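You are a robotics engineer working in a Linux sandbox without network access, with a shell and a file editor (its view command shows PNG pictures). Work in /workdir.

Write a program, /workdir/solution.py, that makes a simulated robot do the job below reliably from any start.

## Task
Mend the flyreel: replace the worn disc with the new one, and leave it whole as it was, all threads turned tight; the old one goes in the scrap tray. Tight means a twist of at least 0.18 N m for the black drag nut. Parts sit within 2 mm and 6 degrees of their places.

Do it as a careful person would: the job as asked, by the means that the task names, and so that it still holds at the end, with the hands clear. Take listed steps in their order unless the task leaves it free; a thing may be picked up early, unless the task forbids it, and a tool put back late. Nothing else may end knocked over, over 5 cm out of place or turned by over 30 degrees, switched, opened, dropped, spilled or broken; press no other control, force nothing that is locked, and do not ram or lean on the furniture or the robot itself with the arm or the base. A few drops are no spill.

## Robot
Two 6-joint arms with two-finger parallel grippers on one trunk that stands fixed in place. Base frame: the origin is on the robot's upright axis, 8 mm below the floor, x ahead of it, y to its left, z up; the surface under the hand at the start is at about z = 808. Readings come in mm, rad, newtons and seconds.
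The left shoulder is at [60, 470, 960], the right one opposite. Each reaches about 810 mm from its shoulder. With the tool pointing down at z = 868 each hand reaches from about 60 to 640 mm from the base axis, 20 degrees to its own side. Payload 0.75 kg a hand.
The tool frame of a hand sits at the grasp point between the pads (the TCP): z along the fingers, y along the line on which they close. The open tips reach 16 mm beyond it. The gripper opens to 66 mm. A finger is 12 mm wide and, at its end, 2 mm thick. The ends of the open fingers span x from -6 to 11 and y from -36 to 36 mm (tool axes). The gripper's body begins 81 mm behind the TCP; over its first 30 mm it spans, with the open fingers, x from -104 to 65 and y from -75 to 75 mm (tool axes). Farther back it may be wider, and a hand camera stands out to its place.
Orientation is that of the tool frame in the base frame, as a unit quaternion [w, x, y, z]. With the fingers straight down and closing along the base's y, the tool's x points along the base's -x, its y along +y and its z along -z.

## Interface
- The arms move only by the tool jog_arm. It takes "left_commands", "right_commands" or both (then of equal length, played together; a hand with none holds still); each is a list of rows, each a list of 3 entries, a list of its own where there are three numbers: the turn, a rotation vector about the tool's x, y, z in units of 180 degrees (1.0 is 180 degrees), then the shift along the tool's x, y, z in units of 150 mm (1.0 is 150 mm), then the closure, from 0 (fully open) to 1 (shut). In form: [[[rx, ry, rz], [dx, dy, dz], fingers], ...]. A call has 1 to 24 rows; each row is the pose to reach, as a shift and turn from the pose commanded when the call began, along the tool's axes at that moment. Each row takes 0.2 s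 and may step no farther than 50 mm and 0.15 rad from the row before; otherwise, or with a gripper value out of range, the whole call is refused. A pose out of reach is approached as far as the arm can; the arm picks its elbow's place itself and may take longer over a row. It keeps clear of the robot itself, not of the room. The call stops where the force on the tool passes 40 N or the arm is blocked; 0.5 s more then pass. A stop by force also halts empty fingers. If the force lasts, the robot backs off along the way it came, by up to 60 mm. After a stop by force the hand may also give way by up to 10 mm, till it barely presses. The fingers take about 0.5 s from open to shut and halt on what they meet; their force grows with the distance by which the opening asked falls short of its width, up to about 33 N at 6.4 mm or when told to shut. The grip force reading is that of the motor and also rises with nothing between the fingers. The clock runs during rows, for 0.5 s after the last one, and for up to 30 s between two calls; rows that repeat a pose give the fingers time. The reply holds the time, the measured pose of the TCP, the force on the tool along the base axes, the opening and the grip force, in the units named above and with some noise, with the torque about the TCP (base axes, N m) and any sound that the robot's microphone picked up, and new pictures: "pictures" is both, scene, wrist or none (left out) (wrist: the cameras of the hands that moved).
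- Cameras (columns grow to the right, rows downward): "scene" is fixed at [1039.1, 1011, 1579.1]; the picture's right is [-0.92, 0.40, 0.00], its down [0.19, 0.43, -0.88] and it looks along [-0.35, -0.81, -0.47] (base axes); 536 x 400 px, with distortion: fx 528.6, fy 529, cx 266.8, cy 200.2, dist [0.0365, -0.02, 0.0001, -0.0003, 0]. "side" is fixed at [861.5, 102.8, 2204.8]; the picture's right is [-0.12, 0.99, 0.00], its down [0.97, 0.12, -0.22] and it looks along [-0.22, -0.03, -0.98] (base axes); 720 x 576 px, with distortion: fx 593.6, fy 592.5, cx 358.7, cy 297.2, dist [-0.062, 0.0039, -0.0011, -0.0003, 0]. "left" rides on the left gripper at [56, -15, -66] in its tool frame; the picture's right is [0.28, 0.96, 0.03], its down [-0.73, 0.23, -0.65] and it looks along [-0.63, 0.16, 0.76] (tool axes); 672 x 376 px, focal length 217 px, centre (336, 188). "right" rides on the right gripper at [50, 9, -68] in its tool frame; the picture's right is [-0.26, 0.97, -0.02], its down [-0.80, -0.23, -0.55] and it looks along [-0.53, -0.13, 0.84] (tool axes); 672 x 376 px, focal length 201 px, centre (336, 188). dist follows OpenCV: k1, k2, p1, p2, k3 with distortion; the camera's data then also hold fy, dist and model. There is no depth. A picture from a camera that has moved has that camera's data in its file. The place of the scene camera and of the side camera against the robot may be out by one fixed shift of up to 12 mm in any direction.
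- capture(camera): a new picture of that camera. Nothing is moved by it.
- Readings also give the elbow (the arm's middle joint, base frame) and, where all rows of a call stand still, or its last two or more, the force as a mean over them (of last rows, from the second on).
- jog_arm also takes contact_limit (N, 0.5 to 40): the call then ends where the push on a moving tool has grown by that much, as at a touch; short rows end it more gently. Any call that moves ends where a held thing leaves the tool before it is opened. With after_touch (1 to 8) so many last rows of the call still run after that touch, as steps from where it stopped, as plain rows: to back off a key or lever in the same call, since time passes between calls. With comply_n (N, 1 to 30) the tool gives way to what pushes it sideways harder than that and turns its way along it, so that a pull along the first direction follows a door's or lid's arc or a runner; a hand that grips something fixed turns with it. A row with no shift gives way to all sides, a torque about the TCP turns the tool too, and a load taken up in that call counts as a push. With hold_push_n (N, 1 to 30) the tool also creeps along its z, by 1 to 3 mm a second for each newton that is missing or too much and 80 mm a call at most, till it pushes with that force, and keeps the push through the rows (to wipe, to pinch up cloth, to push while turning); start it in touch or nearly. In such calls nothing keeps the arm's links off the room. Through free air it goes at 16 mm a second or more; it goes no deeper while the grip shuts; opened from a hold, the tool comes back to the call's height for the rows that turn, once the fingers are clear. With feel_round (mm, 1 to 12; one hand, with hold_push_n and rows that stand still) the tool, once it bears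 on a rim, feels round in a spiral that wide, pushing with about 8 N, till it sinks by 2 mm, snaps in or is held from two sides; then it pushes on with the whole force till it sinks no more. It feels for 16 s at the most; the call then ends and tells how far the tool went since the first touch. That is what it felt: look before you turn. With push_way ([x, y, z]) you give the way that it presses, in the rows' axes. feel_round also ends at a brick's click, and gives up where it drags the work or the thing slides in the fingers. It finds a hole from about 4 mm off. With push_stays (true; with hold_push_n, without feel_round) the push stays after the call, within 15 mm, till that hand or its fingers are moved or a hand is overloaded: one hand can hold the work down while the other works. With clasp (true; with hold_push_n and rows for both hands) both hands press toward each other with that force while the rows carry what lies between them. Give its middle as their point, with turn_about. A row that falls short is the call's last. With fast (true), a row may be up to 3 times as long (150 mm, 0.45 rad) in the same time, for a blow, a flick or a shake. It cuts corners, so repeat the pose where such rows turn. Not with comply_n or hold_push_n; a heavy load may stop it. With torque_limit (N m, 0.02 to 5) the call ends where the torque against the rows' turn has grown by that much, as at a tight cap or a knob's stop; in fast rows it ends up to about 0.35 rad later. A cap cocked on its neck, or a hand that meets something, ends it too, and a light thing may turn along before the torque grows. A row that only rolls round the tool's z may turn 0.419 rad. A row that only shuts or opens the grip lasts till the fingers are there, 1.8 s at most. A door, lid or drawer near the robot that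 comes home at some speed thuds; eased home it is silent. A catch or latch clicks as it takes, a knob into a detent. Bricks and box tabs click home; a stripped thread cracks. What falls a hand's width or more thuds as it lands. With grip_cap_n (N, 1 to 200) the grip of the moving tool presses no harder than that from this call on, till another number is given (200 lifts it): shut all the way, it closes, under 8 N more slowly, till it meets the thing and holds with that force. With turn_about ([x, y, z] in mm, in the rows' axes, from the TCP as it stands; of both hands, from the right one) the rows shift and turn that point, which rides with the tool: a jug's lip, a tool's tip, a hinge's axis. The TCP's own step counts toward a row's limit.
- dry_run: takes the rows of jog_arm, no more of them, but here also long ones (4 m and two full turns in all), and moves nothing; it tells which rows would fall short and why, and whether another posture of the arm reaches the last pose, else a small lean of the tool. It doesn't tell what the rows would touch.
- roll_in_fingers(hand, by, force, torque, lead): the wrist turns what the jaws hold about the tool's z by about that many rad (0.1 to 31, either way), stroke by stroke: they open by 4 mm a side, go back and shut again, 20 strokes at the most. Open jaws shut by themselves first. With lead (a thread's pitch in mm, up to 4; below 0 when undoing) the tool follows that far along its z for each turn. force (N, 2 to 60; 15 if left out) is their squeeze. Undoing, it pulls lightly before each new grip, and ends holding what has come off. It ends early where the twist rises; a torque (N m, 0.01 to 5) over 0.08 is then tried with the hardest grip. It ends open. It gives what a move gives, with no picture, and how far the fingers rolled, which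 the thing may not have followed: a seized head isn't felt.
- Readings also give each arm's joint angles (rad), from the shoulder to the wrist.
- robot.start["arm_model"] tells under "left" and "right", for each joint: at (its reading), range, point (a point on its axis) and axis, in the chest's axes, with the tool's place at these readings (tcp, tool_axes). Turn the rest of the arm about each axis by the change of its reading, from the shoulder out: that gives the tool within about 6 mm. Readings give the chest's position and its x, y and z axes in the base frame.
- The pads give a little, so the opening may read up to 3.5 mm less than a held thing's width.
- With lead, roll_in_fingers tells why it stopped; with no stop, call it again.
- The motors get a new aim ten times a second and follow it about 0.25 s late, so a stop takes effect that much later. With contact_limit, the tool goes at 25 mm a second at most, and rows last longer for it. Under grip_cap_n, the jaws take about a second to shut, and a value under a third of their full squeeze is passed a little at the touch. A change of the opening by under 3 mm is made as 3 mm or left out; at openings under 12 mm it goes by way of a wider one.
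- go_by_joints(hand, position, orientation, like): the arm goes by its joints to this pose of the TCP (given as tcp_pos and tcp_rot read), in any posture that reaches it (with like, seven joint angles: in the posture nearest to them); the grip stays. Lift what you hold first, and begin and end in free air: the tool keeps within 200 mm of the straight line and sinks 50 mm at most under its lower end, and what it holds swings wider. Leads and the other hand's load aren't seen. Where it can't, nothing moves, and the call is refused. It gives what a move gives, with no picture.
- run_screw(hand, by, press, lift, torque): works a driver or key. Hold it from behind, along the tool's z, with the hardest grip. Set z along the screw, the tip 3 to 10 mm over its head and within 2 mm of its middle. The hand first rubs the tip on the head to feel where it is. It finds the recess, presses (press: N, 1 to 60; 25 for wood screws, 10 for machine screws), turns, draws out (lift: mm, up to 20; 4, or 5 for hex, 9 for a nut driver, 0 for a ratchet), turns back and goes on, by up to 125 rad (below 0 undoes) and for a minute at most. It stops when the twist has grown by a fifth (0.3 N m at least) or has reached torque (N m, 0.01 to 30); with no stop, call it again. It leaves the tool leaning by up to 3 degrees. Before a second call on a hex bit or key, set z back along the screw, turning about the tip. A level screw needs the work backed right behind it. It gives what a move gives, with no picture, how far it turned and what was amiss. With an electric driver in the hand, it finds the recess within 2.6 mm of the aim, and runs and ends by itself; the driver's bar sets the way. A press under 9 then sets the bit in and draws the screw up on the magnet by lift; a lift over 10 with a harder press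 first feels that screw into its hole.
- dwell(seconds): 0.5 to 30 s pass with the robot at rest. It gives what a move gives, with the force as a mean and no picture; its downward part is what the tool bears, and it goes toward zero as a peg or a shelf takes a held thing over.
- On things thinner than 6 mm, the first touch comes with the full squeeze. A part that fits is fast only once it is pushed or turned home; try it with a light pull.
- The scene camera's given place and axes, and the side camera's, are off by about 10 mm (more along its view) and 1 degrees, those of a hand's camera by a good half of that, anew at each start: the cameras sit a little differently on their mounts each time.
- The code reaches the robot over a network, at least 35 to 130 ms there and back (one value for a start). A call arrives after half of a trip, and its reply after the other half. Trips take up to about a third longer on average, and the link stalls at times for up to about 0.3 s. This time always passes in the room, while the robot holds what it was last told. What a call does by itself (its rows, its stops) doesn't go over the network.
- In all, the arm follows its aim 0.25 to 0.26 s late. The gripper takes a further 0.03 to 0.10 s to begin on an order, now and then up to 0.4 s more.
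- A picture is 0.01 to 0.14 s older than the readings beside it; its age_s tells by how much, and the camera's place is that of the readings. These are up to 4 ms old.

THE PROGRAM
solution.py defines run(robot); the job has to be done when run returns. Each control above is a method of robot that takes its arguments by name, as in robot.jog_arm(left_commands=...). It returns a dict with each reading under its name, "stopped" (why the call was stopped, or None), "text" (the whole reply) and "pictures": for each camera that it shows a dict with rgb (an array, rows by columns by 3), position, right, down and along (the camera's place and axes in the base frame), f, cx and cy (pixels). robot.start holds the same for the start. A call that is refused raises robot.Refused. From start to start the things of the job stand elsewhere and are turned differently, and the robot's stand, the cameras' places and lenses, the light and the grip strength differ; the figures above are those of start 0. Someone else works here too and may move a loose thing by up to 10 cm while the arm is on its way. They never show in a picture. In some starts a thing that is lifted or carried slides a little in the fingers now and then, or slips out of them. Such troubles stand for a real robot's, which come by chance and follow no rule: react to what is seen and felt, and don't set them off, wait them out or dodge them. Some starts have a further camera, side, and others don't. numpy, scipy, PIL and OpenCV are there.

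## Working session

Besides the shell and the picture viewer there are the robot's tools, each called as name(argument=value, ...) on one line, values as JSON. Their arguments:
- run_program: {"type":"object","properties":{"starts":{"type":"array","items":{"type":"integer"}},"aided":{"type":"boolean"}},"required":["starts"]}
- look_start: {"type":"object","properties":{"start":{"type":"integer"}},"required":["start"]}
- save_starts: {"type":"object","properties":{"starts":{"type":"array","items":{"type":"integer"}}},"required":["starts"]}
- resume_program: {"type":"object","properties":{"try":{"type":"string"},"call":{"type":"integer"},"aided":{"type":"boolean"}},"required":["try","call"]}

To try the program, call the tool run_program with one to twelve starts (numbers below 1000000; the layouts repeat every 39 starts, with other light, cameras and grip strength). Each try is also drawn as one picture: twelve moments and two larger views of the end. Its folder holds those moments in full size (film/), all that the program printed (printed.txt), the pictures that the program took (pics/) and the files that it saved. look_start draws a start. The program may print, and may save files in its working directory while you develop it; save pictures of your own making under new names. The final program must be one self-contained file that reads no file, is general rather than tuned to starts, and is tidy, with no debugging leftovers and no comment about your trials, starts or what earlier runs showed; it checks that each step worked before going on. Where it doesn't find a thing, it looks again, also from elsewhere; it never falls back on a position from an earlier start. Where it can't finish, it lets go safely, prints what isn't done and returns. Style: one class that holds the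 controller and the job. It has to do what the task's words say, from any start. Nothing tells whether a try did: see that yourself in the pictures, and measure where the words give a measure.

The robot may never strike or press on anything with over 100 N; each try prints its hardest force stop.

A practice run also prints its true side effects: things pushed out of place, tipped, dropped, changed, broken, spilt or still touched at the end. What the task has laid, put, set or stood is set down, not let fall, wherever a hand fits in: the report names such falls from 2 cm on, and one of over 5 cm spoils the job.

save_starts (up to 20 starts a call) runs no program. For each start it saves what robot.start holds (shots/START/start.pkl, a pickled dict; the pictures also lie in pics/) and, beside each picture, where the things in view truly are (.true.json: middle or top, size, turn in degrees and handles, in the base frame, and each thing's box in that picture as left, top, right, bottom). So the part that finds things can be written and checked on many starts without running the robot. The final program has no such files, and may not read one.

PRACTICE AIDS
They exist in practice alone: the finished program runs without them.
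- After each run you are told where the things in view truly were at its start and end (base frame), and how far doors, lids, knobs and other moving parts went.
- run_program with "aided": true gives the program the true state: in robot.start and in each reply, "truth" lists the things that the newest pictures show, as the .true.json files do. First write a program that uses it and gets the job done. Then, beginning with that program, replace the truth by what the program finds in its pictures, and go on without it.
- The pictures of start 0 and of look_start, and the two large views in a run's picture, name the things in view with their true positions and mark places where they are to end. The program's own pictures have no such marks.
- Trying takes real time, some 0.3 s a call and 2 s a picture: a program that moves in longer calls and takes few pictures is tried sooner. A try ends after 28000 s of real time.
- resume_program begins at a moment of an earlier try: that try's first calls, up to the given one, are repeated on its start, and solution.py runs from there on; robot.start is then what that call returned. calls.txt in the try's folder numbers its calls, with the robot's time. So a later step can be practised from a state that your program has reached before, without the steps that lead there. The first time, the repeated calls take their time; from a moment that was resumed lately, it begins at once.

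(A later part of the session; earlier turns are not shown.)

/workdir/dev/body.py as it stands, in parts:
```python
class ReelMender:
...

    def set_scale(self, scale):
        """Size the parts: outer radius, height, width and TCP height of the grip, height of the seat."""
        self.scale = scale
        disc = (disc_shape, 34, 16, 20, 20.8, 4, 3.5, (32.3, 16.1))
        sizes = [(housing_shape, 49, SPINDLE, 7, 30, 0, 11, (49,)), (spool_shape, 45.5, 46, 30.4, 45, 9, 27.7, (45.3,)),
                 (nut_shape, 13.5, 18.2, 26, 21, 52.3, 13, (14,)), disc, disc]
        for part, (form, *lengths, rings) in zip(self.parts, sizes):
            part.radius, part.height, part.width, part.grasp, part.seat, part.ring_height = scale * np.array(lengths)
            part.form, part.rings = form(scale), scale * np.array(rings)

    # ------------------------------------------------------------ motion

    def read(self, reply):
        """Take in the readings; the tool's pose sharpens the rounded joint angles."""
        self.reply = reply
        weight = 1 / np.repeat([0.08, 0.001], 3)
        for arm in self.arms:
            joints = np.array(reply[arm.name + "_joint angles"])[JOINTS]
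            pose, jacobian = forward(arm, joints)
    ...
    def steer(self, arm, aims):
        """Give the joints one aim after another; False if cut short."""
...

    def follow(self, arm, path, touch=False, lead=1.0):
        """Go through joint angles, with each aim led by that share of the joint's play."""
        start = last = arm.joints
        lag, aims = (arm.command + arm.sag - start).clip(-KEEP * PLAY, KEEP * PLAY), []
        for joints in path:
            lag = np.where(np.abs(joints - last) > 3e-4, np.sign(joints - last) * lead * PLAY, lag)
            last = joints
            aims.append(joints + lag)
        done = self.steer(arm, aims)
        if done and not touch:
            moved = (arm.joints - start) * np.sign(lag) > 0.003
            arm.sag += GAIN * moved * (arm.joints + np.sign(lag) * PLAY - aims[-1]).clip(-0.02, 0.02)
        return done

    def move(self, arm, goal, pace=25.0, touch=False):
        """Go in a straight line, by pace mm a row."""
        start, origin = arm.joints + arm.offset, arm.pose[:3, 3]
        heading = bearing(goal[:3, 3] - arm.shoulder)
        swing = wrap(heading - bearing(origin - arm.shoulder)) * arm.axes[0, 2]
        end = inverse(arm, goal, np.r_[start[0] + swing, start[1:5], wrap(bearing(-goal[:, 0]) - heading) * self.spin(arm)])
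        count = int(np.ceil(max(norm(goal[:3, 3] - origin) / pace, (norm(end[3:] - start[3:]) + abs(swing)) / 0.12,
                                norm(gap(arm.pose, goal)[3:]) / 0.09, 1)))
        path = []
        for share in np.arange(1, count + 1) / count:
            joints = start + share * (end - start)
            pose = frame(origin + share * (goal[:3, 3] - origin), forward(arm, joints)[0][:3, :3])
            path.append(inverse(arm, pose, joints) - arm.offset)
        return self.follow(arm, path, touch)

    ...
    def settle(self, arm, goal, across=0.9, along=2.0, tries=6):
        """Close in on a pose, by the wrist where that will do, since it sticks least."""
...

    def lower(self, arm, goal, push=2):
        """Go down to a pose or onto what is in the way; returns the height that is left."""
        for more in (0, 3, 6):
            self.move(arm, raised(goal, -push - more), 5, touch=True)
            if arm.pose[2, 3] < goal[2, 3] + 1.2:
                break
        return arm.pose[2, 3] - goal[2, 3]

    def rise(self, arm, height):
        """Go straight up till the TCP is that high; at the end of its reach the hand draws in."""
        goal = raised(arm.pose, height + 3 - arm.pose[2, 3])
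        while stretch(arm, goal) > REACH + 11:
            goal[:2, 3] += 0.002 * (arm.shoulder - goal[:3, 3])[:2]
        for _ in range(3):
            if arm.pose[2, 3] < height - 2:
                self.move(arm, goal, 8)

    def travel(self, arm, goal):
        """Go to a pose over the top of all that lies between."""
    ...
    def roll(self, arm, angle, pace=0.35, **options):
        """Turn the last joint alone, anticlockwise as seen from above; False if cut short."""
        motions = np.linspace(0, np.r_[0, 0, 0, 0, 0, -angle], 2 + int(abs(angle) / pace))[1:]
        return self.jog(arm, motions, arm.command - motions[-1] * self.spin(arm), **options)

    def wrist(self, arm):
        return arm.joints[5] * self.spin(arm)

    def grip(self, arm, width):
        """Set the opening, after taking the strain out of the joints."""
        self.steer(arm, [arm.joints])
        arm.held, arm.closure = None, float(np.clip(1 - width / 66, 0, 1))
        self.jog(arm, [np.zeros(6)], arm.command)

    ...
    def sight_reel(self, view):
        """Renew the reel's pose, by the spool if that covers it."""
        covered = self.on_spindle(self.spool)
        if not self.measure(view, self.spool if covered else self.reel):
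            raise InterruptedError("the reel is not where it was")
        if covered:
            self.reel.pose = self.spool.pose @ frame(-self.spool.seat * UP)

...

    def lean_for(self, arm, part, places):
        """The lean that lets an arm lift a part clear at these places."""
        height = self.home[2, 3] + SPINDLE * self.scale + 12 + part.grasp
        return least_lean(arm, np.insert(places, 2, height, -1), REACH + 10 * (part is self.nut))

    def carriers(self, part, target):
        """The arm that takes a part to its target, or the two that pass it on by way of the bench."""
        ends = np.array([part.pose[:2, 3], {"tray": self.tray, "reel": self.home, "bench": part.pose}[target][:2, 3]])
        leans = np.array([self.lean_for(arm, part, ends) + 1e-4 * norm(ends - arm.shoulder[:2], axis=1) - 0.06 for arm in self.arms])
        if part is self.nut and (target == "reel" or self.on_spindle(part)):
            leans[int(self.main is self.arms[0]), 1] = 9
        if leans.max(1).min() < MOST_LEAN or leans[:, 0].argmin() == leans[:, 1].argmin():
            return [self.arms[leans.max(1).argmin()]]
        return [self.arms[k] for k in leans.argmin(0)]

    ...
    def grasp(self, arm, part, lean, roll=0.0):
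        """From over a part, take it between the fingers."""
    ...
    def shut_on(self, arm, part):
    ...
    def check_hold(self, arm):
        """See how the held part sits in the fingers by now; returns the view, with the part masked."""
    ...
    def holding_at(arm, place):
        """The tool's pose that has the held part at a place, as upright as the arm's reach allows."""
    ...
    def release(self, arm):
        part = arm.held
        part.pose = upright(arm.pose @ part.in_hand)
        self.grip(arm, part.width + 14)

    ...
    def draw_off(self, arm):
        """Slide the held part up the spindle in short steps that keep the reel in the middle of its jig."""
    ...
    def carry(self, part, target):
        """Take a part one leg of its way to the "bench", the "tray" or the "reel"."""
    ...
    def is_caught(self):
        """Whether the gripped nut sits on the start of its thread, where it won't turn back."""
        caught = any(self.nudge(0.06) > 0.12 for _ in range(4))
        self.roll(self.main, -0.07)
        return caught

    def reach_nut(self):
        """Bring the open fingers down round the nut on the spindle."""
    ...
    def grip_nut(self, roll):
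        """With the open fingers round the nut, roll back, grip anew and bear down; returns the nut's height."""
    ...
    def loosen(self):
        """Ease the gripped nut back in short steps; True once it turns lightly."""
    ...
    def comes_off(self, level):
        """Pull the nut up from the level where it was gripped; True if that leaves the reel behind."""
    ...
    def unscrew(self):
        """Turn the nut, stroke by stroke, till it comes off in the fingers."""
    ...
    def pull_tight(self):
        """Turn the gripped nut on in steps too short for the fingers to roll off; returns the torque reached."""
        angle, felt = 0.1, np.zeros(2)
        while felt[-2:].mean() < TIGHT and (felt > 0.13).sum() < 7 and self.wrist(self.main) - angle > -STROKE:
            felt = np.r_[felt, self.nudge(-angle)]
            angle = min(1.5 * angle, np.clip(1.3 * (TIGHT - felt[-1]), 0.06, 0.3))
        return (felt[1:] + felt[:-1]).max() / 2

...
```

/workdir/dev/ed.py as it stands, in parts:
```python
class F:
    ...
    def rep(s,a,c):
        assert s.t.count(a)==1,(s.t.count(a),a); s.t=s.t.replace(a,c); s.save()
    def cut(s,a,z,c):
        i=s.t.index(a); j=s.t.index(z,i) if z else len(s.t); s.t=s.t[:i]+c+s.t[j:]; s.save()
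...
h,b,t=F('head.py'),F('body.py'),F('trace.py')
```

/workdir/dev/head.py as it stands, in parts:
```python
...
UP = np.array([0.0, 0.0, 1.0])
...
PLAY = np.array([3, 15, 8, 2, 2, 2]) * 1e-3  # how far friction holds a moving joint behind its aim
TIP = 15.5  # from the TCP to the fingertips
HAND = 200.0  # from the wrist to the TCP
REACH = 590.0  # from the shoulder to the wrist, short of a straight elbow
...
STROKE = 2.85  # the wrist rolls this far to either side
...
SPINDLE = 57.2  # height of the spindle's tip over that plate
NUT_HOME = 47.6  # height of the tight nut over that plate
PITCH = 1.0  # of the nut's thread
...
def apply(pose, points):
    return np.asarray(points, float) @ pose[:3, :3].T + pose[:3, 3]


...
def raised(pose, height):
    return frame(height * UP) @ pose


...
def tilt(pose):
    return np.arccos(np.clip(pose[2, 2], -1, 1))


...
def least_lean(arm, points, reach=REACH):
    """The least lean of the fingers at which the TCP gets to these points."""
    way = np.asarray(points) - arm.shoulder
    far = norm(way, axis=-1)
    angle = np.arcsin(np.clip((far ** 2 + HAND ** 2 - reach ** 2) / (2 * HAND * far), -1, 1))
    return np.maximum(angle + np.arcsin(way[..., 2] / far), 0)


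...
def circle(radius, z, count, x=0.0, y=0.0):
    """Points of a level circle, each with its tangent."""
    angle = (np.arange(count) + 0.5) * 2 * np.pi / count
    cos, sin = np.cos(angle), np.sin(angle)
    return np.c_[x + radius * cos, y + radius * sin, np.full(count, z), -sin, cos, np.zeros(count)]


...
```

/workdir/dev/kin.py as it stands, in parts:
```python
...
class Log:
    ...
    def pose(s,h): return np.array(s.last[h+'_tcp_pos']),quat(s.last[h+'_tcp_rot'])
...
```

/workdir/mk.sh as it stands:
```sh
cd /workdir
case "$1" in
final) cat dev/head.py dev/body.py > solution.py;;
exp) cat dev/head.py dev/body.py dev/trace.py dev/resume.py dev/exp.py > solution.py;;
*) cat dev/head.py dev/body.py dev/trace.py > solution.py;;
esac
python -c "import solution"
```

```bash
cd /workdir; sed -n 520,800p dev/body.py; cat dev/trace.py
```

```text
        self.settle(arm, self.holding_at(arm, place + 30 * UP), 2, 6)
        if self.lower(arm, self.holding_at(arm, place), 5) > 6:
            raise InterruptedError(f"something is in the way under the {arm.held.name}")
        self.release(arm)

    def lay_in_tray(self, arm):
        """Set the held disc into the tray, wherever that stands by now."""
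        def past_disc(views):
            for view in views:
                rim = apply(inv(arm.mount) @ arm.held.in_hand, circle(arm.held.radius + 3, 0, 24)[:, :3])
                cv2.fillConvexPoly(view.clear, pixels(view, rim).round().astype(np.int32), 0)
            return match_tray(views, self.bench, self.tray)

        for _ in range(3):
            self.travel(arm, self.holding_at(arm, self.tray[:3, 3] + 75 * UP))
            found = past_disc([self.check_hold(arm)])
            if found.share > 0.7 and found.seen > 0.08 and norm(gap(self.tray, found.pose)[:2]) < 9:
                self.tray = found.pose
                return self.set_down(arm, self.tray[:3, 3] + 4 * UP)
            found = past_disc(self.look_around(arm, self.tray[:3, 3]))
            if found.share > 0.6 and found.seen > 0.3:
                self.tray = found.pose
        raise InterruptedError("the scrap tray is not where it was")

    def draw_off(self, arm):
        """Slide the held part up the spindle in short steps that keep the reel in the middle of its jig."""
        part, clear = arm.held, SPINDLE * self.scale + 1
        for _ in range(10):
            height = (arm.pose @ part.in_hand - self.home)[2, 3]
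            if height > clear:
                break
            self.move(arm, self.holding_at(arm, self.home[:3, 3] + min(height + 11, clear + 3) * UP), 4)

    def thread_on(self, arm):
        """Slide the held part down the spindle, as far as it goes without turning."""
        part, length = arm.held, SPINDLE * self.scale
        self.travel(arm, self.holding_at(arm, apply(self.reel.pose, (length + 12) * UP)))
        for miss in [np.zeros(3)] * 2 + list(circle(2.2, 0, 6)[:, :3]):
            view = self.check_hold(arm)
            if part is self.nut:
                self.sight_reel(view)
            tip = apply(self.reel.pose, length * UP) + miss
            self.settle(arm, self.holding_at(arm, tip + 6 * UP), 0.8, 2.5)
            if part is self.nut:
                left = self.lower(arm, self.holding_at(arm, tip + (part.seat - length) * UP), 4)
                if left < 5 and self.is_caught():
                    return self.release(arm)
            elif self.lower(arm, self.holding_at(arm, tip - 16 * UP)) < 3:
                for height in (32, 20, part.seat):
                    left = self.lower(arm, self.holding_at(arm, self.home[:3, 3] + height * UP))
                if left < 4:
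                    return self.release(arm)
            self.draw_off(arm)
        raise InterruptedError(f"the {part.name} does not go onto the spindle")

    def carry(self, part, target):
        """Take a part one leg of its way to the "bench", the "tray" or the "reel"."""
        arms = self.carriers(part, target)
        arm, target = arms[0], target if len(arms) == 1 else "bench"
        if target == "bench":
            self.survey(arm)
            goal = self.free_spot(part, arms)
        elif target == "reel":
            self.sight_reel(self.hover(arm, self.home[:3, 3] + 105 * UP))
            goal = self.home[:3, 3]
        else:
            goal = self.tray[:3, 3]
        if part is self.nut and self.on_spindle(part):
            self.unscrew()
        elif self.locate(arm, part):
            self.grasp(arm, part, self.lean_for(arm, part, [part.pose[:2, 3], goal[:2]]).max())
        else:
            return
        if self.on_spindle(part):
            self.draw_off(arm)
        if target == "bench":
            self.set_down(arm, goal)
        elif target == "reel":
            self.thread_on(arm)
        else:
            self.lay_in_tray(arm)

    def bring(self, part, target):
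        """Carry a part till it is seen at its target."""
        for _ in range(8):
            if self.place_of(part) != target:
                self.carry(part, target)
            elif self.locate(self.busy, part) and self.place_of(part) == target:
                return
        raise InterruptedError(f"the {part.name} does not get to the {target}")

    def turn_spool(self):
        """Turn the crank knob back to where it was found."""
        arm = self.main
        for _ in range(3):
            if not self.locate(arm, self.spool):
                raise InterruptedError("the spool is not on the reel")
            angle = wrap(bearing(self.home[:, 0]) - bearing(self.spool.pose[:, 0]))
            if abs(angle) < 0.06:
                break
            self.grasp(arm, self.spool, least_lean(arm, apply(self.spool.pose, 65 * UP)))
            self.roll(arm, np.clip(angle, -2.5, 2.5), 0.2)
            self.release(arm)

    # ------------------------------------------------------------ the nut's thread

    def nut_height(self, view):
        height = self.gauge_nut(view)
        if np.isnan(height):
            self.locate(self.main, self.nut)
            raise InterruptedError("the drag nut was not seen on the spindle")
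        return height

    def nudge(self, angle):
        """Roll the wrist a little; returns the torque against that."""
        self.roll(self.main, angle)
        return -np.sign(angle) * self.reply[self.main.name + "_ft_torque"][2] - self.friction

    def is_caught(self):
        """Whether the gripped nut sits on the start of its thread, where it won't turn back."""
        caught = any(self.nudge(0.06) > 0.12 for _ in range(4))
        self.roll(self.main, -0.07)
        return caught

    def reach_nut(self):
        """Bring the open fingers down round the nut on the spindle."""
        arm = self.main
        self.nut_height(self.hover(arm, self.home[:3, 3] + 105 * UP))
        self.friction += np.mean([self.nudge(angle) for angle in (0.15, -0.15) * 3])
        self.grip(arm, self.nut.width + 14)
        place = apply(self.nut.pose, self.nut.grasp * UP)
        self.settle(arm, posture(arm, place + 20 * UP, least_lean(arm, place + 20 * UP)), 1.5, 4)
        self.settle(arm, posture(arm, place + 2 * UP, least_lean(arm, place, REACH + 8)), 2, 4)

    def grip_nut(self, roll):
        """With the open fingers round the nut, roll back, grip anew and bear down; returns the nut's height."""
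        arm = self.main
        if norm((arm.pose - self.nut.pose)[:2, 3]) > 5:
            self.reach_nut()
        self.roll(arm, roll - self.wrist(arm))
        height = self.nut_height(self.look(arm))
        place = np.r_[(self.nut.pose + self.home)[:2, 3] / 2, self.nut.pose[2, 3] + self.nut.grasp]
        goal = posture(arm, place, least_lean(arm, place, REACH + 8), roll + arm.offset[5] * self.spin(arm))
        self.settle(arm, goal, 1.3, 2.2)
        self.shut_on(arm, self.nut)
        self.move(arm, raised(goal, arm.pose[2, 3] - place[2] - 4), touch=True)
        return height

    def loosen(self):
        """Ease the gripped nut back in short steps; True once it turns lightly."""
        felt = [self.nudge(0.15)]
        for _ in range(6):
            felt.append(self.nudge(0.15))
            if max(felt[-2:]) < 0.1 or len(felt) > 3 and min(felt[-3:]) > 0.27:
                break
        return max(felt[-2:]) < 0.1

    def comes_off(self, level):
        """Pull the nut up from the level where it was gripped; True if that leaves the reel behind."""
        arm, floor = self.main, self.reel.pose[2, 3]
        goal = frame([*(self.home + arm.pose - arm.pose @ self.nut.in_hand)[:2, 3], level], arm.pose[:3, :3])
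        for lift in (5, 11):
            self.settle(arm, raised(goal, lift), 1.8, 1.2, 4)
            self.sight_reel(self.look(arm))
            if self.reel.pose[2, 3] - floor > 0.45 * (arm.pose[2, 3] - level - PITCH):
                self.lower(arm, raised(goal, PITCH))
                return False
        return True

    def unscrew(self):
        """Turn the nut, stroke by stroke, till it comes off in the fingers."""
        arm = self.main
        self.reach_nut()
        for _ in range(14):
            height, level = self.grip_nut(-STROKE), arm.pose[2, 3]
            if self.loosen() if height < NUT_HOME + 1.2 else height < 51 or not self.is_caught():
                self.roll(arm, STROKE - self.wrist(arm), torque_limit=0.15)
            if height > 50.5 and self.comes_off(level):
                arm.held, self.nut.fallen = self.nut, False
                return
            self.grip(arm, self.nut.width + 14)
        raise InterruptedError("the drag nut does not come loose")

    def pull_tight(self):
        """Turn the gripped nut on in steps too short for the fingers to roll off; returns the torque reached."""
        angle, felt = 0.1, np.zeros(2)
        while felt[-2:].mean() < TIGHT and (felt > 0.13).sum() < 7 and self.wrist(self.main) - angle > -STROKE:
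            felt = np.r_[felt, self.nudge(-angle)]
            angle = min(1.5 * angle, np.clip(1.3 * (TIGHT - felt[-1]), 0.06, 0.3))
        return (felt[1:] + felt[:-1]).max() / 2

    def tighten(self):
        """Run the nut down till a turn is left, and pull it tight."""
        arm, enough = self.main, TIGHT
        self.reach_nut()
        for _ in range(14):
            loose = 2 * np.pi * (self.grip_nut(STROKE) - NUT_HOME - 1) / PITCH
            if loose > 0:
                self.roll(arm, -min(loose, 2 * STROKE), torque_limit=0.15)
            felt = self.pull_tight()
            self.grip(arm, self.nut.width + 14)
            if felt > enough:
                if self.nut_height(self.hover(arm, self.home[:3, 3] + 105 * UP)) < NUT_HOME + 1.2:
                    return print(f"The drag nut is tight: {felt:.2f} N m.")
                self.bring(self.nut, "bench")
                raise InterruptedError("the drag nut went on askew")
            if felt > 0.13:
                enough = max(enough - 0.02, TIGHT - 0.04)
        raise InterruptedError("the drag nut does not get tight")

    # ------------------------------------------------------------ the job

    def get_bearings(self):
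        """Find the reel, calibrate both arms on it, and find the new disc and the tray."""
        self.spool.pose = None
        for arm in self.arms:
            self.survey(arm)
            arm.sightings = []
        self.hunt(self.spool)
        for arm in self.arms[::-1]:
            self.calibrate(arm)
        self.home = self.reel.pose = raised(self.spool.pose, -self.spool.seat)
        self.bench = self.home[2, 3] - JIG
        self.main = min(self.arms, key=lambda arm: norm(arm.shoulder - self.home[:3, 3]))
        self.nut.pose, self.worn.pose = raised(self.home, self.nut.seat), raised(self.home, self.worn.seat)
        self.hunt(self.new)
        self.hunt_tray()

    def fasten(self):
        self.bring(self.nut, "reel")
        self.tighten()

    def empty_hand(self):
        """Put down whatever the working hand holds, and open it."""
        arm = self.busy
        if arm.held:
            try:
                place = self.free_spot(arm.held, [arm])
                self.travel(arm, self.holding_at(arm, place + 30 * UP))
                self.lower(arm, self.holding_at(arm, place), 5)
                self.release(arm)
            except InterruptedError as trouble:
                print(f"While putting a part aside: {trouble}")
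        if arm.closure == 1 and arm.width > 5 and not arm.held:
            self.grip(arm, arm.width + 14)

    def persist(self, action, *arguments):
        """Do a step; after a trouble, begin it again with an empty hand."""
        for _ in range(6):
            try:
                return action(*arguments)
            except (InterruptedError, self.robot.Refused) as trouble:
                print(f"Trouble: {trouble}")
                self.empty_hand()
        raise RuntimeError("the same step went wrong again and again")

    def run(self):
        steps = [("find the things", self.get_bearings),
                 ("take the drag nut off", self.bring, self.nut, "bench"),
                 ("take the spool off", self.bring, self.spool, "bench"),
                 ("put the worn disc into the scrap tray", self.bring, self.worn, "tray"),
                 ("put the new disc on", self.bring, self.new, "reel"),
                 ("put the spool back", self.bring, self.spool, "reel"),
                 ("turn the spool as it was", self.turn_spool),
                 ("put the drag nut back and tighten it", self.fasten)]
        try:
            while steps:
                self.persist(*steps[0][1:])
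                steps.pop(0)
            print("The reel is mended.")
        except (RuntimeError, self.robot.Refused) as trouble:
            print(f"Given up: {trouble}. Not done: " + "; ".join(entry[0] for entry in steps))
        try:
            self.empty_hand()
            self.park(self.busy)
        except (InterruptedError, self.robot.Refused) as trouble:
            print(f"The hands are not clear: {trouble}")


def run(robot):
    ReelMender(robot).run()


# ======== development tracing
import sys as _sys, pickle as _pickle, time as _time, traceback as _tb
np.set_printoptions(suppress=True, linewidth=250, precision=1)
def _s(x):
    if isinstance(x, Bag):
        if hasattr(x, 'share'): return 'share %.2f seen %.2f %s tilt %.1f' % (x.share, x.seen, x.pose[:3, 3], np.degrees(tilt(x.pose)))
        return getattr(x, 'name', '.')
    if isinstance(x, np.ndarray): return str(x[:3, 3]) if x.shape == (4, 4) else str(x) if x.size < 7 else '..'
    if isinstance(x, (float, np.floating)): return '%.2f' % x
    if isinstance(x, (list, tuple)): return '..'
    return str(x)
_fits = []; _depth = [0]; _quiet = [0]
def _wrap(name, before=False, after=None):
    f = getattr(ReelMender, name, None)
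    if f is None: return
    static = isinstance(ReelMender.__dict__[name], staticmethod)
    def g(self, *a, **k):
        head = '%s%s(%s)' % (' ' * _depth[0], name, '' if name == 'fit' else ', '.join(map(_s, a)))
        if before: print('[%d %.0fs]' % (self.robot.n, self.reply['time']), head, flush=True)
        _depth[0] += 1; _quiet[0] += name == 'scan'
        try: r = f(*a, **k) if static else f(self, *a, **k)
        except Exception as e:
            if not getattr(e, 'told', 0): print('[%d]' % self.robot.n, head, '!!!', repr(e)); e.told = 1; _truth(self)
            raise
        finally: _depth[0] -= 1; _quiet[0] -= name == 'scan'
        if name == 'fit' and _quiet[0]: return r
        if name == 'fit': _fits.append((self.robot.n, next((p.name for p in self.parts if p.form is a[1]), 'fingers'), a[2:], r.pose, r.share, _sys._getframe(1).f_code.co_name))
        if after or not before: print('[%d]' % self.robot.n, head, '->', _s(r), after(self, *a) if after else '')
        return r
    setattr(ReelMender, name, g)
def _truth(self, *a):
    if 'truth' not in self.robot.start: return ''
    o = []
    for t in self.robot.capture(camera='side').get('truth', []):
        if any(n in t['name'] for n in ('disc', 'gold', 'nut', 'fly reel', 'tray')) and 'centre' in t and 'tilt' in t:
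            o.append('%s %d,%d,%d y%d t%d' % ((t['name'].split()[0 if 'disc' in t['name'] else -1],) + tuple(t['centre']) + (t['yaw'], t['tilt'])))
    print('      TRUE', '; '.join(o)); return ''
def _arm(self, arm, *a): return 'at %s w %.1f F %s' % (arm.pose[:3, 3], arm.width, self.reply[arm.name + '_ft_force'])
def _cal(self, *a): return 'scale %.3f spool %s ' % (self.scale, self.spool.pose[:3, 3]) + ' '.join('%s %s' % (np.degrees(x.offset), x.play[1:3] * 1e3) for x in self.arms)
for _n in ('carry', 'unscrew', 'tighten', 'empty_hand', 'turn_spool'): _wrap(_n, True, _truth)
for _n in ('survey', 'hunt', 'hunt_tray', 'thread_on', 'set_down', 'lay_in_tray', 'locate', 'turn_over', 'look_around'): _wrap(_n, True)
for _n in ('fit', 'scan', 'free_spot', 'gauge_nut', 'nudge', 'loosen', 'is_caught', 'pull_tight'): _wrap(_n)
for _n in ('lower', 'draw_off'): _wrap(_n, False, _arm)
_wrap('calibrate', False, _cal)
_wrap('comes_off', False, lambda s, *a: _arm(s, s.main))
_wrap('sight_reel', False, lambda s, *a: '%s tcp %.1f tilt %.1f' % (_s(s.reel.pose - s.home), s.busy.pose[2, 3], np.degrees(tilt(s.reel.pose))))
_wrap('grasp', True, lambda s, arm, part, *a: 'w %.1f in hand %s' % (arm.width, _s(part.in_hand)))
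_wrap('check_hold', False, lambda s, arm: '%s %s' % (_s(arm.held.in_hand), np.degrees(arm.held.in_hand[:2, 2])))
_wrap('grip_nut', False, lambda s, *a: _arm(s, s.main) + ' lean %s' % np.degrees(s.main.pose[:2, 2]))
_mt = match_tray
def match_tray(*a):
    r = _mt(*a); print('   tray', _s(r)); return r
class _Rec:
    def __init__(s, robot): s._r = robot; s.start = robot.start; s.Refused = robot.Refused; s.log = [('start', {}, robot.start)]; s.n = 0
    def __getattr__(s, name):
        def f(**k):
            o = getattr(s._r, name)(**k); s.n += 1
            s.log.append((name, k, dict(o, pictures={c: dict(p, rgb=cv2.imencode('.png', p['rgb'])[1]) for c, p in (o.get('pictures') or {}).items() if c != 'side'})))
            ex = [l for l in o['text'].split('\n') if not l.startswith(('left_', 'right_', 'chest', 'time', 'taken', 'stopped')) and 'joints allow' not in l and 'stops so far' not in l]
            if ex or o['stopped']: print('[%d] ##' % s.n, name, o['stopped'], ex)
            return o
        return f
def run(robot):
    out = _sys.stdout; _sys.stdout = open('out.txt', 'w', buffering=1); robot = _Rec(robot); t0 = _time.time()
    try: ReelMender(robot).run()
    except Exception: _tb.print_exc(file=_sys.stdout); print('CRASH', file=out)
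    finally:
        print('real', _time.time() - t0, 'cpu', _time.process_time()); _pickle.dump(robot.log, open('log.pkl', 'wb')); _pickle.dump(_fits, open('fits.pkl', 'wb'))
```

```bash
cd /workdir; cat dev/ed.py; cat dev/sum.py; cat show.sh; cat dev/calls.py; cat dev/resume.py; cat dev/fake.py; diff dev/body_030.py dev/body.py | head -300
```

```text
class F:
    def __init__(s,p): s.p='/workdir/dev/'+p; s.t=open(s.p).read()
    def rep(s,a,c):
        assert s.t.count(a)==1,(s.t.count(a),a); s.t=s.t.replace(a,c); s.save()
    def cut(s,a,z,c):
        i=s.t.index(a); j=s.t.index(z,i) if z else len(s.t); s.t=s.t[:i]+c+s.t[j:]; s.save()
    def save(s): open(s.p,'w').write(s.t)
h,b,t=F('head.py'),F('body.py'),F('trace.py')
import sys,re,glob
for d in sorted(glob.glob('/workdir/runs/%s*'%sys.argv[1])):
    L=open(d+'/out.txt').read().split('\n');T='\n'.join(L)
    f=lambda p:re.findall(p,T)
    print('==',d.split('/')[-1],*f(r'calibrate\(left\) -> None scale (\S+)')[-1:],'real',*f(r'real (\d+)'),'| nut',' '.join('%.1f'%float(x) for x in f(r'grip_nut\(\S+\) -> (\S+)')[:22]),'|',' '.join('%s:%s%s'%(a[0],p.split()[0 if 'disc' in p else -1],l[1:].replace('.00','')) for a,p,l in f(r'grasp\((\w+), ([\w ]+), (\S+)\) ->')[:10]))
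    seen={}
    for i,x in enumerate(L):
        if '!!!' in x or '##' in x or x.startswith(('Given','The d','While','Traceback')) or 'look_around' in x:
            n=re.match(r'\[(\d+)',x); k=re.sub(r'InterruptedError|; the commanded.*?one|\[[^]]*\]|[\d.]+ N(?! m)','',x); k=re.sub(r' +',' ',k)[:110]
            seen.setdefault(k,[]).append(n[1] if n else '')
    for k,v in list(seen.items())[:8]: print('  ',k,'@',','.join(v[:4]),'x%d'%len(v) if len(v)>4 else '')
# show.sh run from to [all]
awk -v a=$2 -v b=$3 '/^\[/{n=substr($1,2)+0} n>=a && n<=b' /workdir/runs/$1/out.txt | if [ -n "$4" ]; then cat; else grep -v "fit()\|survey(\|locate(\|-> None $\|^.[0-9]* [0-9]*s.  *grasp"; fi | sed 's/ F \[[^]]*\]//; s/InterruptedError//; s/  */ /g' | awk '/nudge/{printf "%s ", $4; next} {print}' | cut -c1-170
from pics import *
from scipy.spatial.transform import Rotation as R
np.set_printoptions(suppress=True,precision=1,linewidth=220)
l=log(sys.argv[1]);h=sys.argv[2]
for i in range(int(sys.argv[3]),int(sys.argv[4])+1):
    n,k,r=l[i]
    if n=='capture': continue
    rows=k.get(h+'_commands'); q=r[h+'_tcp_rot']; M=R.from_quat(q[1:]+q[:1]).as_matrix()
    print(i,n,len(rows) if rows else '', (np.array(rows[-1][1])*150) if rows else '', '%.2f'%rows[-1][2] if rows else '', r[h+'_tcp_pos'],'lean',np.degrees(M[:2,2]),'q',[r[h+'_joint angles'][j] for j in (0,1,3,4,5,6)],'F',r[h+'_ft_force'],'Tz',r[h+'_ft_torque'][2],'w',r[h+'_width'])

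# ======== resume harness: replays the log's first calls through get_bearings, then goes live
class _Replay:
    def __init__(s, log, Refused): s.log = log; s.start = {k: v for k, v in log[0][2].items() if k != 'truth'}; s.n = 0; s.Refused = Refused
    def __getattr__(s, name):
        def f(**k):
            while True:
                s.n += 1
                n, kk, r = s.log[s.n]
                if n == name and kk.get('camera') != 'side': break
                if name != 'capture' and kk.get('camera') != 'side':
                    s.n -= 1; return next(x[2] for x in s.log[s.n::-1] if x[0] != 'capture')
            return dict(r, pictures={c: dict(p, rgb=cv2.imdecode(p['rgb'], 1)) for c, p in r['pictures'].items()})
        return f
def run(robot):
    out = _sys.stdout; _sys.stdout = open('/dev/null', 'w')
    log = _pickle.load(open('/workdir/runs/%s/log.pkl' % RUN, 'rb'))
    m = ReelMender(_Replay(log, robot.Refused)); m.get_bearings()
    _sys.stdout = open('out.txt', 'w', buffering=1); m.robot = robot = _Rec(robot); robot.log = log[:CALL + 1]; robot.n = CALL
    m.read(next(x[2] for x in log[CALL::-1] if x[0] != 'capture'))
    for a in m.arms:
        a.closure = next(x[1][a.name + '_commands'][-1][2] for x in log[CALL::-1] if a.name + '_commands' in x[1])
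    m.busy = m.main
    try: experiment(m, m.main)
    except Exception: _tb.print_exc(file=_sys.stdout); print('CRASH', file=out)
    finally: _pickle.dump(robot.log, open('log.pkl', 'wb'))
def say(m, a, t=''): print(t, a.pose[:3, 3], 'q6 %.2f w %.1f' % (m.wrist(a), a.width), 'F', m.reply[a.name + '_ft_force'], 'Tz', m.reply[a.name + '_ft_torque'][2])
import sys,pickle
HEAD=open('/workdir/dev/head.py').read()
exec(HEAD+open(sys.argv[1] if len(sys.argv)>1 else '/workdir/dev/body.py').read())
exec(sys.argv[2] if len(sys.argv)>2 else "")
START=pickle.load(open('/workdir/shots/0/start.pkl','rb'))
np.set_printoptions(suppress=True,precision=1,linewidth=200)
class Fake:
    Refused=KeyError
    def __init__(s,seed):
        s.start=START; s.r=np.random.default_rng(seed); s.a=ReelMender(s).arms[0]; s.q=s.a.joints.copy(); s.aim=s.q.copy(); s.C=s.a.pose@step(s.r.normal(0,1,6)*[.1,.1,.1,.001,.001,.001]); s.w=np.zeros(3); s.n=0
        s.p=np.array([2.5,15,8,2,2,2])*1e-3*s.r.uniform(.85,1.15,6); s.floor=None
    def jog_arm(s,left_commands,**k):
        s.n+=1; last=np.zeros(6)
        for row in left_commands:
            mo=np.r_[np.array(row[1])*150,np.array(row[0])*np.pi]
            for u in (.5,1):
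                s.w=.75*s.w+.66*.8*s.r.normal(size=3)
                s.aim=inverse(s.a,frame(s.w)@s.C@step(last+u*(mo-last)),s.aim); c=s.aim+np.array([0,10,-1,0,0,0])*1e-3
                s.q=s.q.clip(c-s.p,c+s.p)
            last=mo
        s.C=s.C@step(mo); P=forward(s.a,s.q)[0]
        return dict(START,stopped=None,**{'left_joint angles':np.insert(s.q,2,0),'left_tcp_pos':P[:3,3],'left_tcp_rot':np.roll(Rotation.from_matrix(P[:3,:3]).as_quat(),1)})
if __name__=='__main__':
  for y in (30,-10):
    R=[]
    for seed in range(25):
        f=Fake(seed); m=ReelMender(f); a=m.arms[0]
        p=np.array([425.,y+20,880]); goal=posture(a,p,least_lean(a,p,REACH+8))
        for k in range(3):
            m.move(a,raised(goal,20)); m.move(a,goal,6); e0=gap(a.pose,goal); n=f.n
            m.settle(a,goal,1.2,2); e1=gap(a.pose,goal); n=f.n-n
            m.grip(a,0); e2=gap(a.pose,goal)
            m.roll(a,2.8); m.roll(a,-2.8); e3=gap(a.pose,goal); n2=f.n
            m.settle(a,goal,1.2,2); e4=gap(a.pose,goal)
            R.append([v for e in (e0,e1,e2,e3,e4) for v in (norm(e[:2]),-e[2])]+[n,f.n-n2])
    R=np.array(R); print('q3 %.2f'%a.joints[2],'mean',R.mean(0),'\n   p95',np.percentile(np.abs(R),95,0))
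10a11
>             arm.command = arm.joints
28,29c29
<                    play=np.array([3, 14, 8, 2, 2, 2]) * 1e-3,  # how far a moving joint trails its aim
<                    lag=np.zeros(6),  # the joints' aims less their readings
---
>                    sag=np.array([0, 0.01, 0, 0, 0, 0]),  # where the joints would rest without friction, less their command
57,58c57,58
<     def jog(self, arm, motions, **options):
<         """Play rows of shifts and turns; False if the call was cut short."""
---
>     def jog(self, arm, motions, command, **options):
>         """Play rows of shifts and turns that end at these commanded joint angles; False if cut short."""
62,63c62
<         if stopped:
<             arm.lag = np.zeros(6)
---
>         arm.command = arm.joints if stopped else command
71a71,82
>     def steer(self, arm, aims):
>         """Give the joints one aim after another; False if cut short."""
>         rows = [arm.command]
>         for joints in aims - arm.sag:
>             row = gap(forward(arm, rows[-1])[0], forward(arm, joints)[0])
>             rows.extend(np.linspace(rows[-1], joints, 2 + int(max(norm(row[:3]) / 45, norm(row[3:]) / 0.135)))[1:])
>         for k in range(0, len(rows) - 1, 24):
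>             origin, batch = inv(forward(arm, rows[k])[0]), rows[k + 1:k + 25]
>             if not self.jog(arm, [twist(origin @ forward(arm, joints)[0]) for joints in batch], batch[-1]):
>                 return False
>         return True
> 
75c86
<         origin, lag, motions = inv(forward(arm, start + arm.lag)[0]), arm.lag.clip(-arm.play, arm.play), []
---
>         lag, aims = (arm.command + arm.sag - start).clip(-KEEP * PLAY, KEEP * PLAY), []
77,86c88,95
<             way, last = np.sign(joints - last) * (np.abs(joints - last) > 3e-4), joints
<             lag = np.where(way, way * np.maximum(way * lag, lead * arm.play), lag)
<             motions.append(twist(origin @ forward(arm, joints + lag)[0]))
<         if not self.jog(arm, motions):
<             return False
<         arm.lag = last + lag - arm.joints
<         if not touch:
<             moved = (arm.joints - start) * np.sign(lag) > 0.0015
<             arm.lag = np.where(moved, np.sign(lag) * arm.play, arm.lag.clip(-arm.play, arm.play))
<         return True
---
>             lag = np.where(np.abs(joints - last) > 3e-4, np.sign(joints - last) * lead * PLAY, lag)
>             last = joints
>             aims.append(joints + lag)
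>         done = self.steer(arm, aims)
>         if done and not touch:
>             moved = (arm.joints - start) * np.sign(lag) > 0.003
>             arm.sag += GAIN * moved * (arm.joints + np.sign(lag) * PLAY - aims[-1]).clip(-0.02, 0.02)
>         return done
96c105
<         path = [arm.joints]
---
>         path = []
100,103c109,110
<             joints = inverse(arm, pose, joints) - arm.offset
<             row = gap(forward(arm, path[-1])[0], forward(arm, joints)[0])
<             path.extend(np.linspace(path[-1], joints, 2 + int(max(norm(row[:3]) / 30, norm(row[3:]) / 0.1)))[1:])
<         return all(self.follow(arm, path[k:k + 24], touch) for k in range(1, len(path), 24))
---
>             path.append(inverse(arm, pose, joints) - arm.offset)
>         return self.follow(arm, path, touch)
126c133
<             self.follow(arm, [arm.joints + 0.75 * (joints - arm.offset - arm.joints)], lead=0.5)
---
>             self.follow(arm, [arm.joints + SHARE * (joints - arm.offset - arm.joints)], lead=LEAD)
167,169c174,175
<         count = int(np.ceil(abs(angle) / pace))
<         return all(self.jog(arm, [np.r_[0, 0, 0, 0, 0, -angle * k / count] for k in range(1, min(count - done, 24) + 1)], **options)
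<                    for done in range(0, count, 24))
---
>         motions = np.linspace(0, np.r_[0, 0, 0, 0, 0, -angle], 2 + int(abs(angle) / pace))[1:]
>         return self.jog(arm, motions, arm.command - motions[-1] * self.spin(arm), **options)
176,178c182
<         slack = twist(inv(forward(arm, arm.joints + arm.lag)[0]) @ forward(arm, arm.joints)[0])
<         arm.lag = np.zeros(6)
<         self.jog(arm, [slack])
---
>         self.steer(arm, [arm.joints])
180c184
<         self.jog(arm, [np.zeros(6)])
---
>         self.jog(arm, [np.zeros(6)], arm.command)
192,202d195
<     def measure_play(self, arm):
<         """Swing the joints to and fro to learn how far friction holds them back."""
<         swing, lost = np.array([0.025, -0.055, 0.05, 0.04, -0.04, 0.04]), []
<         play, arm.play = arm.play, np.zeros(6)
<         for sign in (1, -1, 1, -1):
<             start = arm.joints
<             self.follow(arm, [start + sign * swing * share for share in (0.4, 0.7, 0.9, 1)])
<             lost.append((start + sign * swing - arm.joints) * np.sign(sign * swing))
<         play[1:3] = 0.54 * np.median(lost[1:], 0)[1:3].clip(0.005, 0.05)
<         arm.play = play
< 
289,290d281
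<             if not pictures:
<                 self.measure_play(arm)
```

```bash
cd /workdir/dev; python - <<'E'
from ed import *
h.rep('''TIP = 15.5''','''SINK = PLAY * [0, 1, 1, 0, 0, 0]  # the aim, less the joints' angles, at which the hand begins to sink
TIP = 15.5''')
b.cut('''    def follow(''','''    def move(''','''    def follow(self, arm, path, touch=False, lead=1.0):
        """Go through joint angles, each aim led by that share of the joint's play, or downward for a touch."""
        start = last = arm.joints
        lag, aims = np.zeros(6), []
        for joints in path:
            lag = np.where(np.abs(joints - last) > 3e-4, np.sign(joints - last) * lead * PLAY, lag)
            last = joints
            aims.append(joints + np.where(touch * SINK, SINK, lag))
        done = self.steer(arm, aims)
        if done and not touch:
            moved = (arm.joints - start) * np.sign(lag) > 0.003
            arm.sag += 0.08 * moved * (arm.joints + np.sign(lag) * PLAY - aims[-1]).clip(-0.02, 0.02)
        return done

''')
b.rep('''self.follow(arm, [arm.joints + SHARE * (joints - arm.offset - arm.joints)], lead=LEAD)''','''self.follow(arm, [joints - arm.offset], lead=0.75)''')
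b.cut('''    def lower(''','''    def rise(''','''    def lower(self, arm, goal, push=1):
        """Go down to a pose or onto what is in the way; returns the height that is left."""
        for more in (0, 3, 6):
            self.move(arm, raised(goal, -push - more), 5, touch=True)
            if not 1.2 < arm.pose[2, 3] - goal[2, 3] < 9 - more:
                break
        return arm.pose[2, 3] - goal[2, 3]

''')
b.rep('''        """Set the opening, after taking the strain out of the joints."""
        self.steer(arm, [arm.joints])
''','''        """Set the opening, after taking the strain out of the joints without lifting what is gripped."""
        self.steer(arm, [arm.joints + 0.6 * SINK * (arm.closure == 1)])
''')
b.cut('''    def set_scale(''','''    # ------------------------------------------------------------ motion''','''    def set_scale(self, scale):
        """Size the parts: outer radius, height, width and TCP height of the grip, heights of seat, bore and rings."""
        self.scale = scale
        disc = (disc_shape, 34, 16, 20, 20.8, 4, 0, 3.5, (32.3, 16.1))
        sizes = [(housing_shape, 49, SPINDLE, 7, 30, 0, 0, 11, (49,)), (spool_shape, 45.5, 46, 30.4, 45, 9, 13, 27.7, (45.3,)),
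                 (nut_shape, 13.5, 18.2, 26, 21, 52.3, 0, 13, (14,)), disc, disc]
        for part, (form, *lengths, rings) in zip(self.parts, sizes):
            part.radius, part.height, part.width, part.grasp, part.seat, part.bore, part.ring_height = scale * np.array(lengths)
            part.form, part.rings = form(scale), scale * np.array(rings)

''')
b.cut('''    def thread_on(''','''    def carry(''','''    def slide_down(self, arm, mouth):
        """Lower the held part from where its bore meets the spindle; False if it sticks on the way."""
        part = arm.held
        if part is self.nut:
            place = mouth + (part.seat - SPINDLE * self.scale) * UP
            return self.lower(arm, self.holding_at(arm, place), 4) < 5 and self.is_caught()
        places = [mouth - 10 * UP] + [self.home[:3, 3] + (part.seat + height) * UP for height in (23 - part.bore, 0)]
        return all(self.lower(arm, self.holding_at(arm, place)) < 4 for place in places)

    def thread_on(self, arm):
        """Put the held part on the spindle, as far down as it goes without turning."""
        part, length = arm.held, SPINDLE * self.scale
        self.travel(arm, self.holding_at(arm, apply(self.reel.pose, (length + 12) * UP)))
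        for miss in [np.zeros(3)] * 2 + list(circle(2.2, 0, 6)[:, :3]):
            view = self.check_hold(arm)
            if part is self.nut:
                self.sight_reel(view)
            mouth = apply(self.reel.pose, (length - part.bore) * UP) + miss
            over = self.holding_at(arm, mouth + 6 * UP)
            if tilt(over @ part.in_hand) > 0.05:
                break
            self.settle(arm, over, 0.8, 2.5)
            if self.slide_down(arm, mouth):
                return self.release(arm)
            self.draw_off(arm)
        raise InterruptedError(f"the {part.name} does not go onto the spindle")

''')
b.cut('''    def lean_for(''','''    def carriers(''','''    def lean_for(self, arm, part, places, spare=0):
        """The lean that lets an arm lift a part clear at these places, with so much reach to spare."""
        height = self.home[2, 3] + SPINDLE * self.scale + 12 + part.grasp
        return least_lean(arm, np.insert(places, 2, height, -1), REACH + (10 if part is self.nut else -spare))

''')
b.rep('''            self.grasp(arm, part, self.lean_for(arm, part, [part.pose[:2, 3], goal[:2]]).max())
''','''            needed, easy = (self.lean_for(arm, part, [part.pose[:2, 3], goal[:2]], spare).max() for spare in (0, 25))
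            self.grasp(arm, part, max(needed, min(easy, 0.25)))
''')
b.cut('''        self.settle(arm, goal, 1.3, 2.2)
        self.shut_on(arm, self.nut)''','''    def loosen(''','''        for _ in range(3):
            self.settle(arm, raised(goal, 1), 1.3, 2.5)
            self.shut_on(arm, self.nut)
            if abs(arm.pose[2, 3] - place[2]) < 4.5:
                self.move(arm, raised(goal, arm.pose[2, 3] - place[2] - 5), touch=True)
                return height
            self.grip(arm, self.nut.width + 14)
        raise InterruptedError("the fingers don't get level with the drag nut")

''')
b.cut('''    def unscrew(''','''    def pull_tight(''','''    def unscrew(self):
        """Turn the nut, stroke by stroke, till it comes off in the fingers."""
        arm, height = self.main, 0
        self.reach_nut()
        for _ in range(14):
            before, height, level = height, self.grip_nut(-STROKE), arm.pose[2, 3]
            turns = self.loosen() if height < NUT_HOME + 1.2 else height < 51 or not self.is_caught()
            if turns:
                self.roll(arm, STROKE - self.wrist(arm), torque_limit=0.15)
            if height > (53.3 if turns and height > before + PITCH / 2 else 51) and self.comes_off(level):
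                arm.held, self.nut.fallen = self.nut, False
                return
            self.grip(arm, self.nut.width + 14)
        raise InterruptedError("the drag nut does not come loose")

''')
t.rep("x.play[1:3] * 1e3","x.sag[1:3] * 1e3")
E
cd ..; sh mk.sh; python dev/fake.py dev/body.py; python dev/sum.py 030
```

```text
q3 0.88 mean [ 0.9 -0.6  0.6 -0.2  1.  -0.9  1.5 -1.6  0.7 -0.1  0.6  1.2] 
   p95 [1.8 2.6 1.  1.8 2.3 3.7 3.  6.2 1.1 1.8 2.  4. ]
q3 0.53 mean [ 0.9  1.5  0.7  0.1  1.2 -1.   1.7 -4.2  0.7 -0.   1.5  2.6] 
   p95 [ 1.9  5.8  1.1  1.9  2.9  7.8  3.7 11.4  1.2  3.9  5.3  6. ]
== 030_start10 1.036 real 661 | nut 48.5 49.5 50.2 50.9 52.1 52.4 53.4 52.3 51.5 50.6 49.8 48.9 47.9 | l:spool l:worn r:new.28 l:spool l:nut
   The drag nut is tight: 0.26 N m. @  
== 030_start11 1.033 real 650 | nut 48.1 49.0 49.8 50.5 51.5 52.3 53.0 52.0 50.9 50.2 49.9 49.0 48.1 | r:spool.10 l:worn.18 r:new.06 r:spool.09 r:nut.01
   The drag nut is tight: 0.28 N m. @  
== 030_start12 0.986 real 682 | nut 47.8 48.7 49.5 50.6 51.1 52.2 52.2 52.0 51.6 50.9 49.9 49.1 48.2 | r:spool l:worn.32 r:new r:spool r:nut
    look_around(right, ) @ 341 
   The drag nut is tight: 0.27 N m. @  
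== 030_start13 1.025 real 795 | nut 48.2 49.0 50.0 51.0 51.6 52.5 53.4 54.2 53.3 52.5 51.5 50.5 49.8 49.0 47.9 47.3 | r:spool r:worn l:worn.10 r:new r:spool r:nut
    look_around(right, ) @ 378 
   The drag nut is tight: 0.28 N m. @  
== 030_start14 0.973 real 1373 | nut 47.8 48.5 49.4 50.4 50.9 51.5 52.1 53.1 53.6 54.1 | r:spool.11 l:worn.15 r:new.08 r:spool.11 r:spool.06 r:nut.03 r:nut.03 r:nut.03 r:nut.03 r:nut.03
    look_around(right, ) @ 477 
    grip_nut(2.85) !!! ('the drag nut was not seen on the spindle') @ 484 
    thread_on(right) !!! ('the drag nut does not go onto the spindle') @ 599,719,858,996 x5
   Given up: the same step went wrong again and againot done: put the drag nut back and tighten it @  
== 030_start2 1.031 real 714 | nut 48.8 49.6 50.6 51.2 52.3 53.2 52.0 51.5 50.6 49.8 48.7 47.6 | l:spool.07 l:worn r:new.21 l:new l:spool.08 l:nut
    look_around(left, ) @ 243 
   The drag nut is tight: 0.27 N m. @  
== 030_start4 1.026 real 717 | nut 50.1 50.9 51.6 52.5 53.2 53.8 54.5 53.6 52.6 51.7 51.2 49.9 49.6 48.5 47.7 | r:spool.01 l:worn.04 r:new r:spool.01 r:nut
    look_around(right, ) @ 341 
   The drag nut is tight: 0.28 N m. @  
== 030_start5 1.018 real 663 | nut 49.5 50.1 51.2 51.7 52.5 53.5 54.0 53.0 52.2 51.2 50.4 49.6 48.7 48.2 | r:spool l:worn.22 r:new r:spool r:nut
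   The drag nut is tight: 0.30 N m. @  
== 030_start6 1.002 real 734 | nut 49.4 50.3 51.1 52.0 52.7 53.6 54.1 53.2 52.1 51.4 50.5 49.8 48.9 48.1 | r:spool r:worn l:worn r:new r:spool r:nut
    look_around(left, ) @ 278 
   The drag nut is tight: 0.29 N m. @  
== 030_start7 1.037 real 910 | nut 48.0 48.9 49.9 50.9 51.4 52.3 52.8 | l:spool l:worn r:new.09 r:new.09 l:spool l:nut
    ## jog_arm stopped in row 6 (right hand): the force on the tool passed its limit at (the readings are from af @ 313,343,353 
    ## jog_arm None  @ 314,317,318,319 x311
    ## jog_arm stopped in row 7 (right hand): the force on the tool passed its limit at (the readings are from af @ 315,334 
    ## jog_arm stopped in row 3 (right hand): the force on the tool passed its limit at (the readings are from af @ 323 
    ## jog_arm stopped in row 8 (right hand): the force on the tool passed its limit at (the readings are from af @ 324,325,335,344 x6
    ## jog_arm stopped in row 5 (right hand): the force on the tool passed its limit at (the readings are from af @ 333 
    ## jog_arm stopped in row 7 (right hand): the held thing left the tool  @ 354 
    lower(right, ) !!! ('the new disc slipped out of the fingers') @ 354 
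== 030_start8 1.042 real 743 | nut 47.8 48.6 49.5 50.3 51.2 52.4 52.8 53.9 52.7 51.8 51.1 50.1 49.4 48.4 | r:spool r:worn.32 r:new r:spool r:spool r:nut
    look_around(right, ) @ 370 
   The drag nut is tight: 0.28 N m. @  
== 030_start9 1.053 real 463 | nut 48.5 49.0 50.2 51.2 52.1 | l:spool l:worn r:new.14 l:spool
    grasp(right, new disc, 0.14) !!! ('the new disc is no longer under the hand') @ 243 
    draw_off(left) !!! Refused('row 1 steps farther than a row can; nothing moved') @ 324 
    empty_hand() !!! Refused('row 1 steps farther than a row can; nothing moved') @ 325,326 
   Given up: row 1 steps farther than a row can; nothing movedot done: put the spool back; turn the spool as it w @  
```

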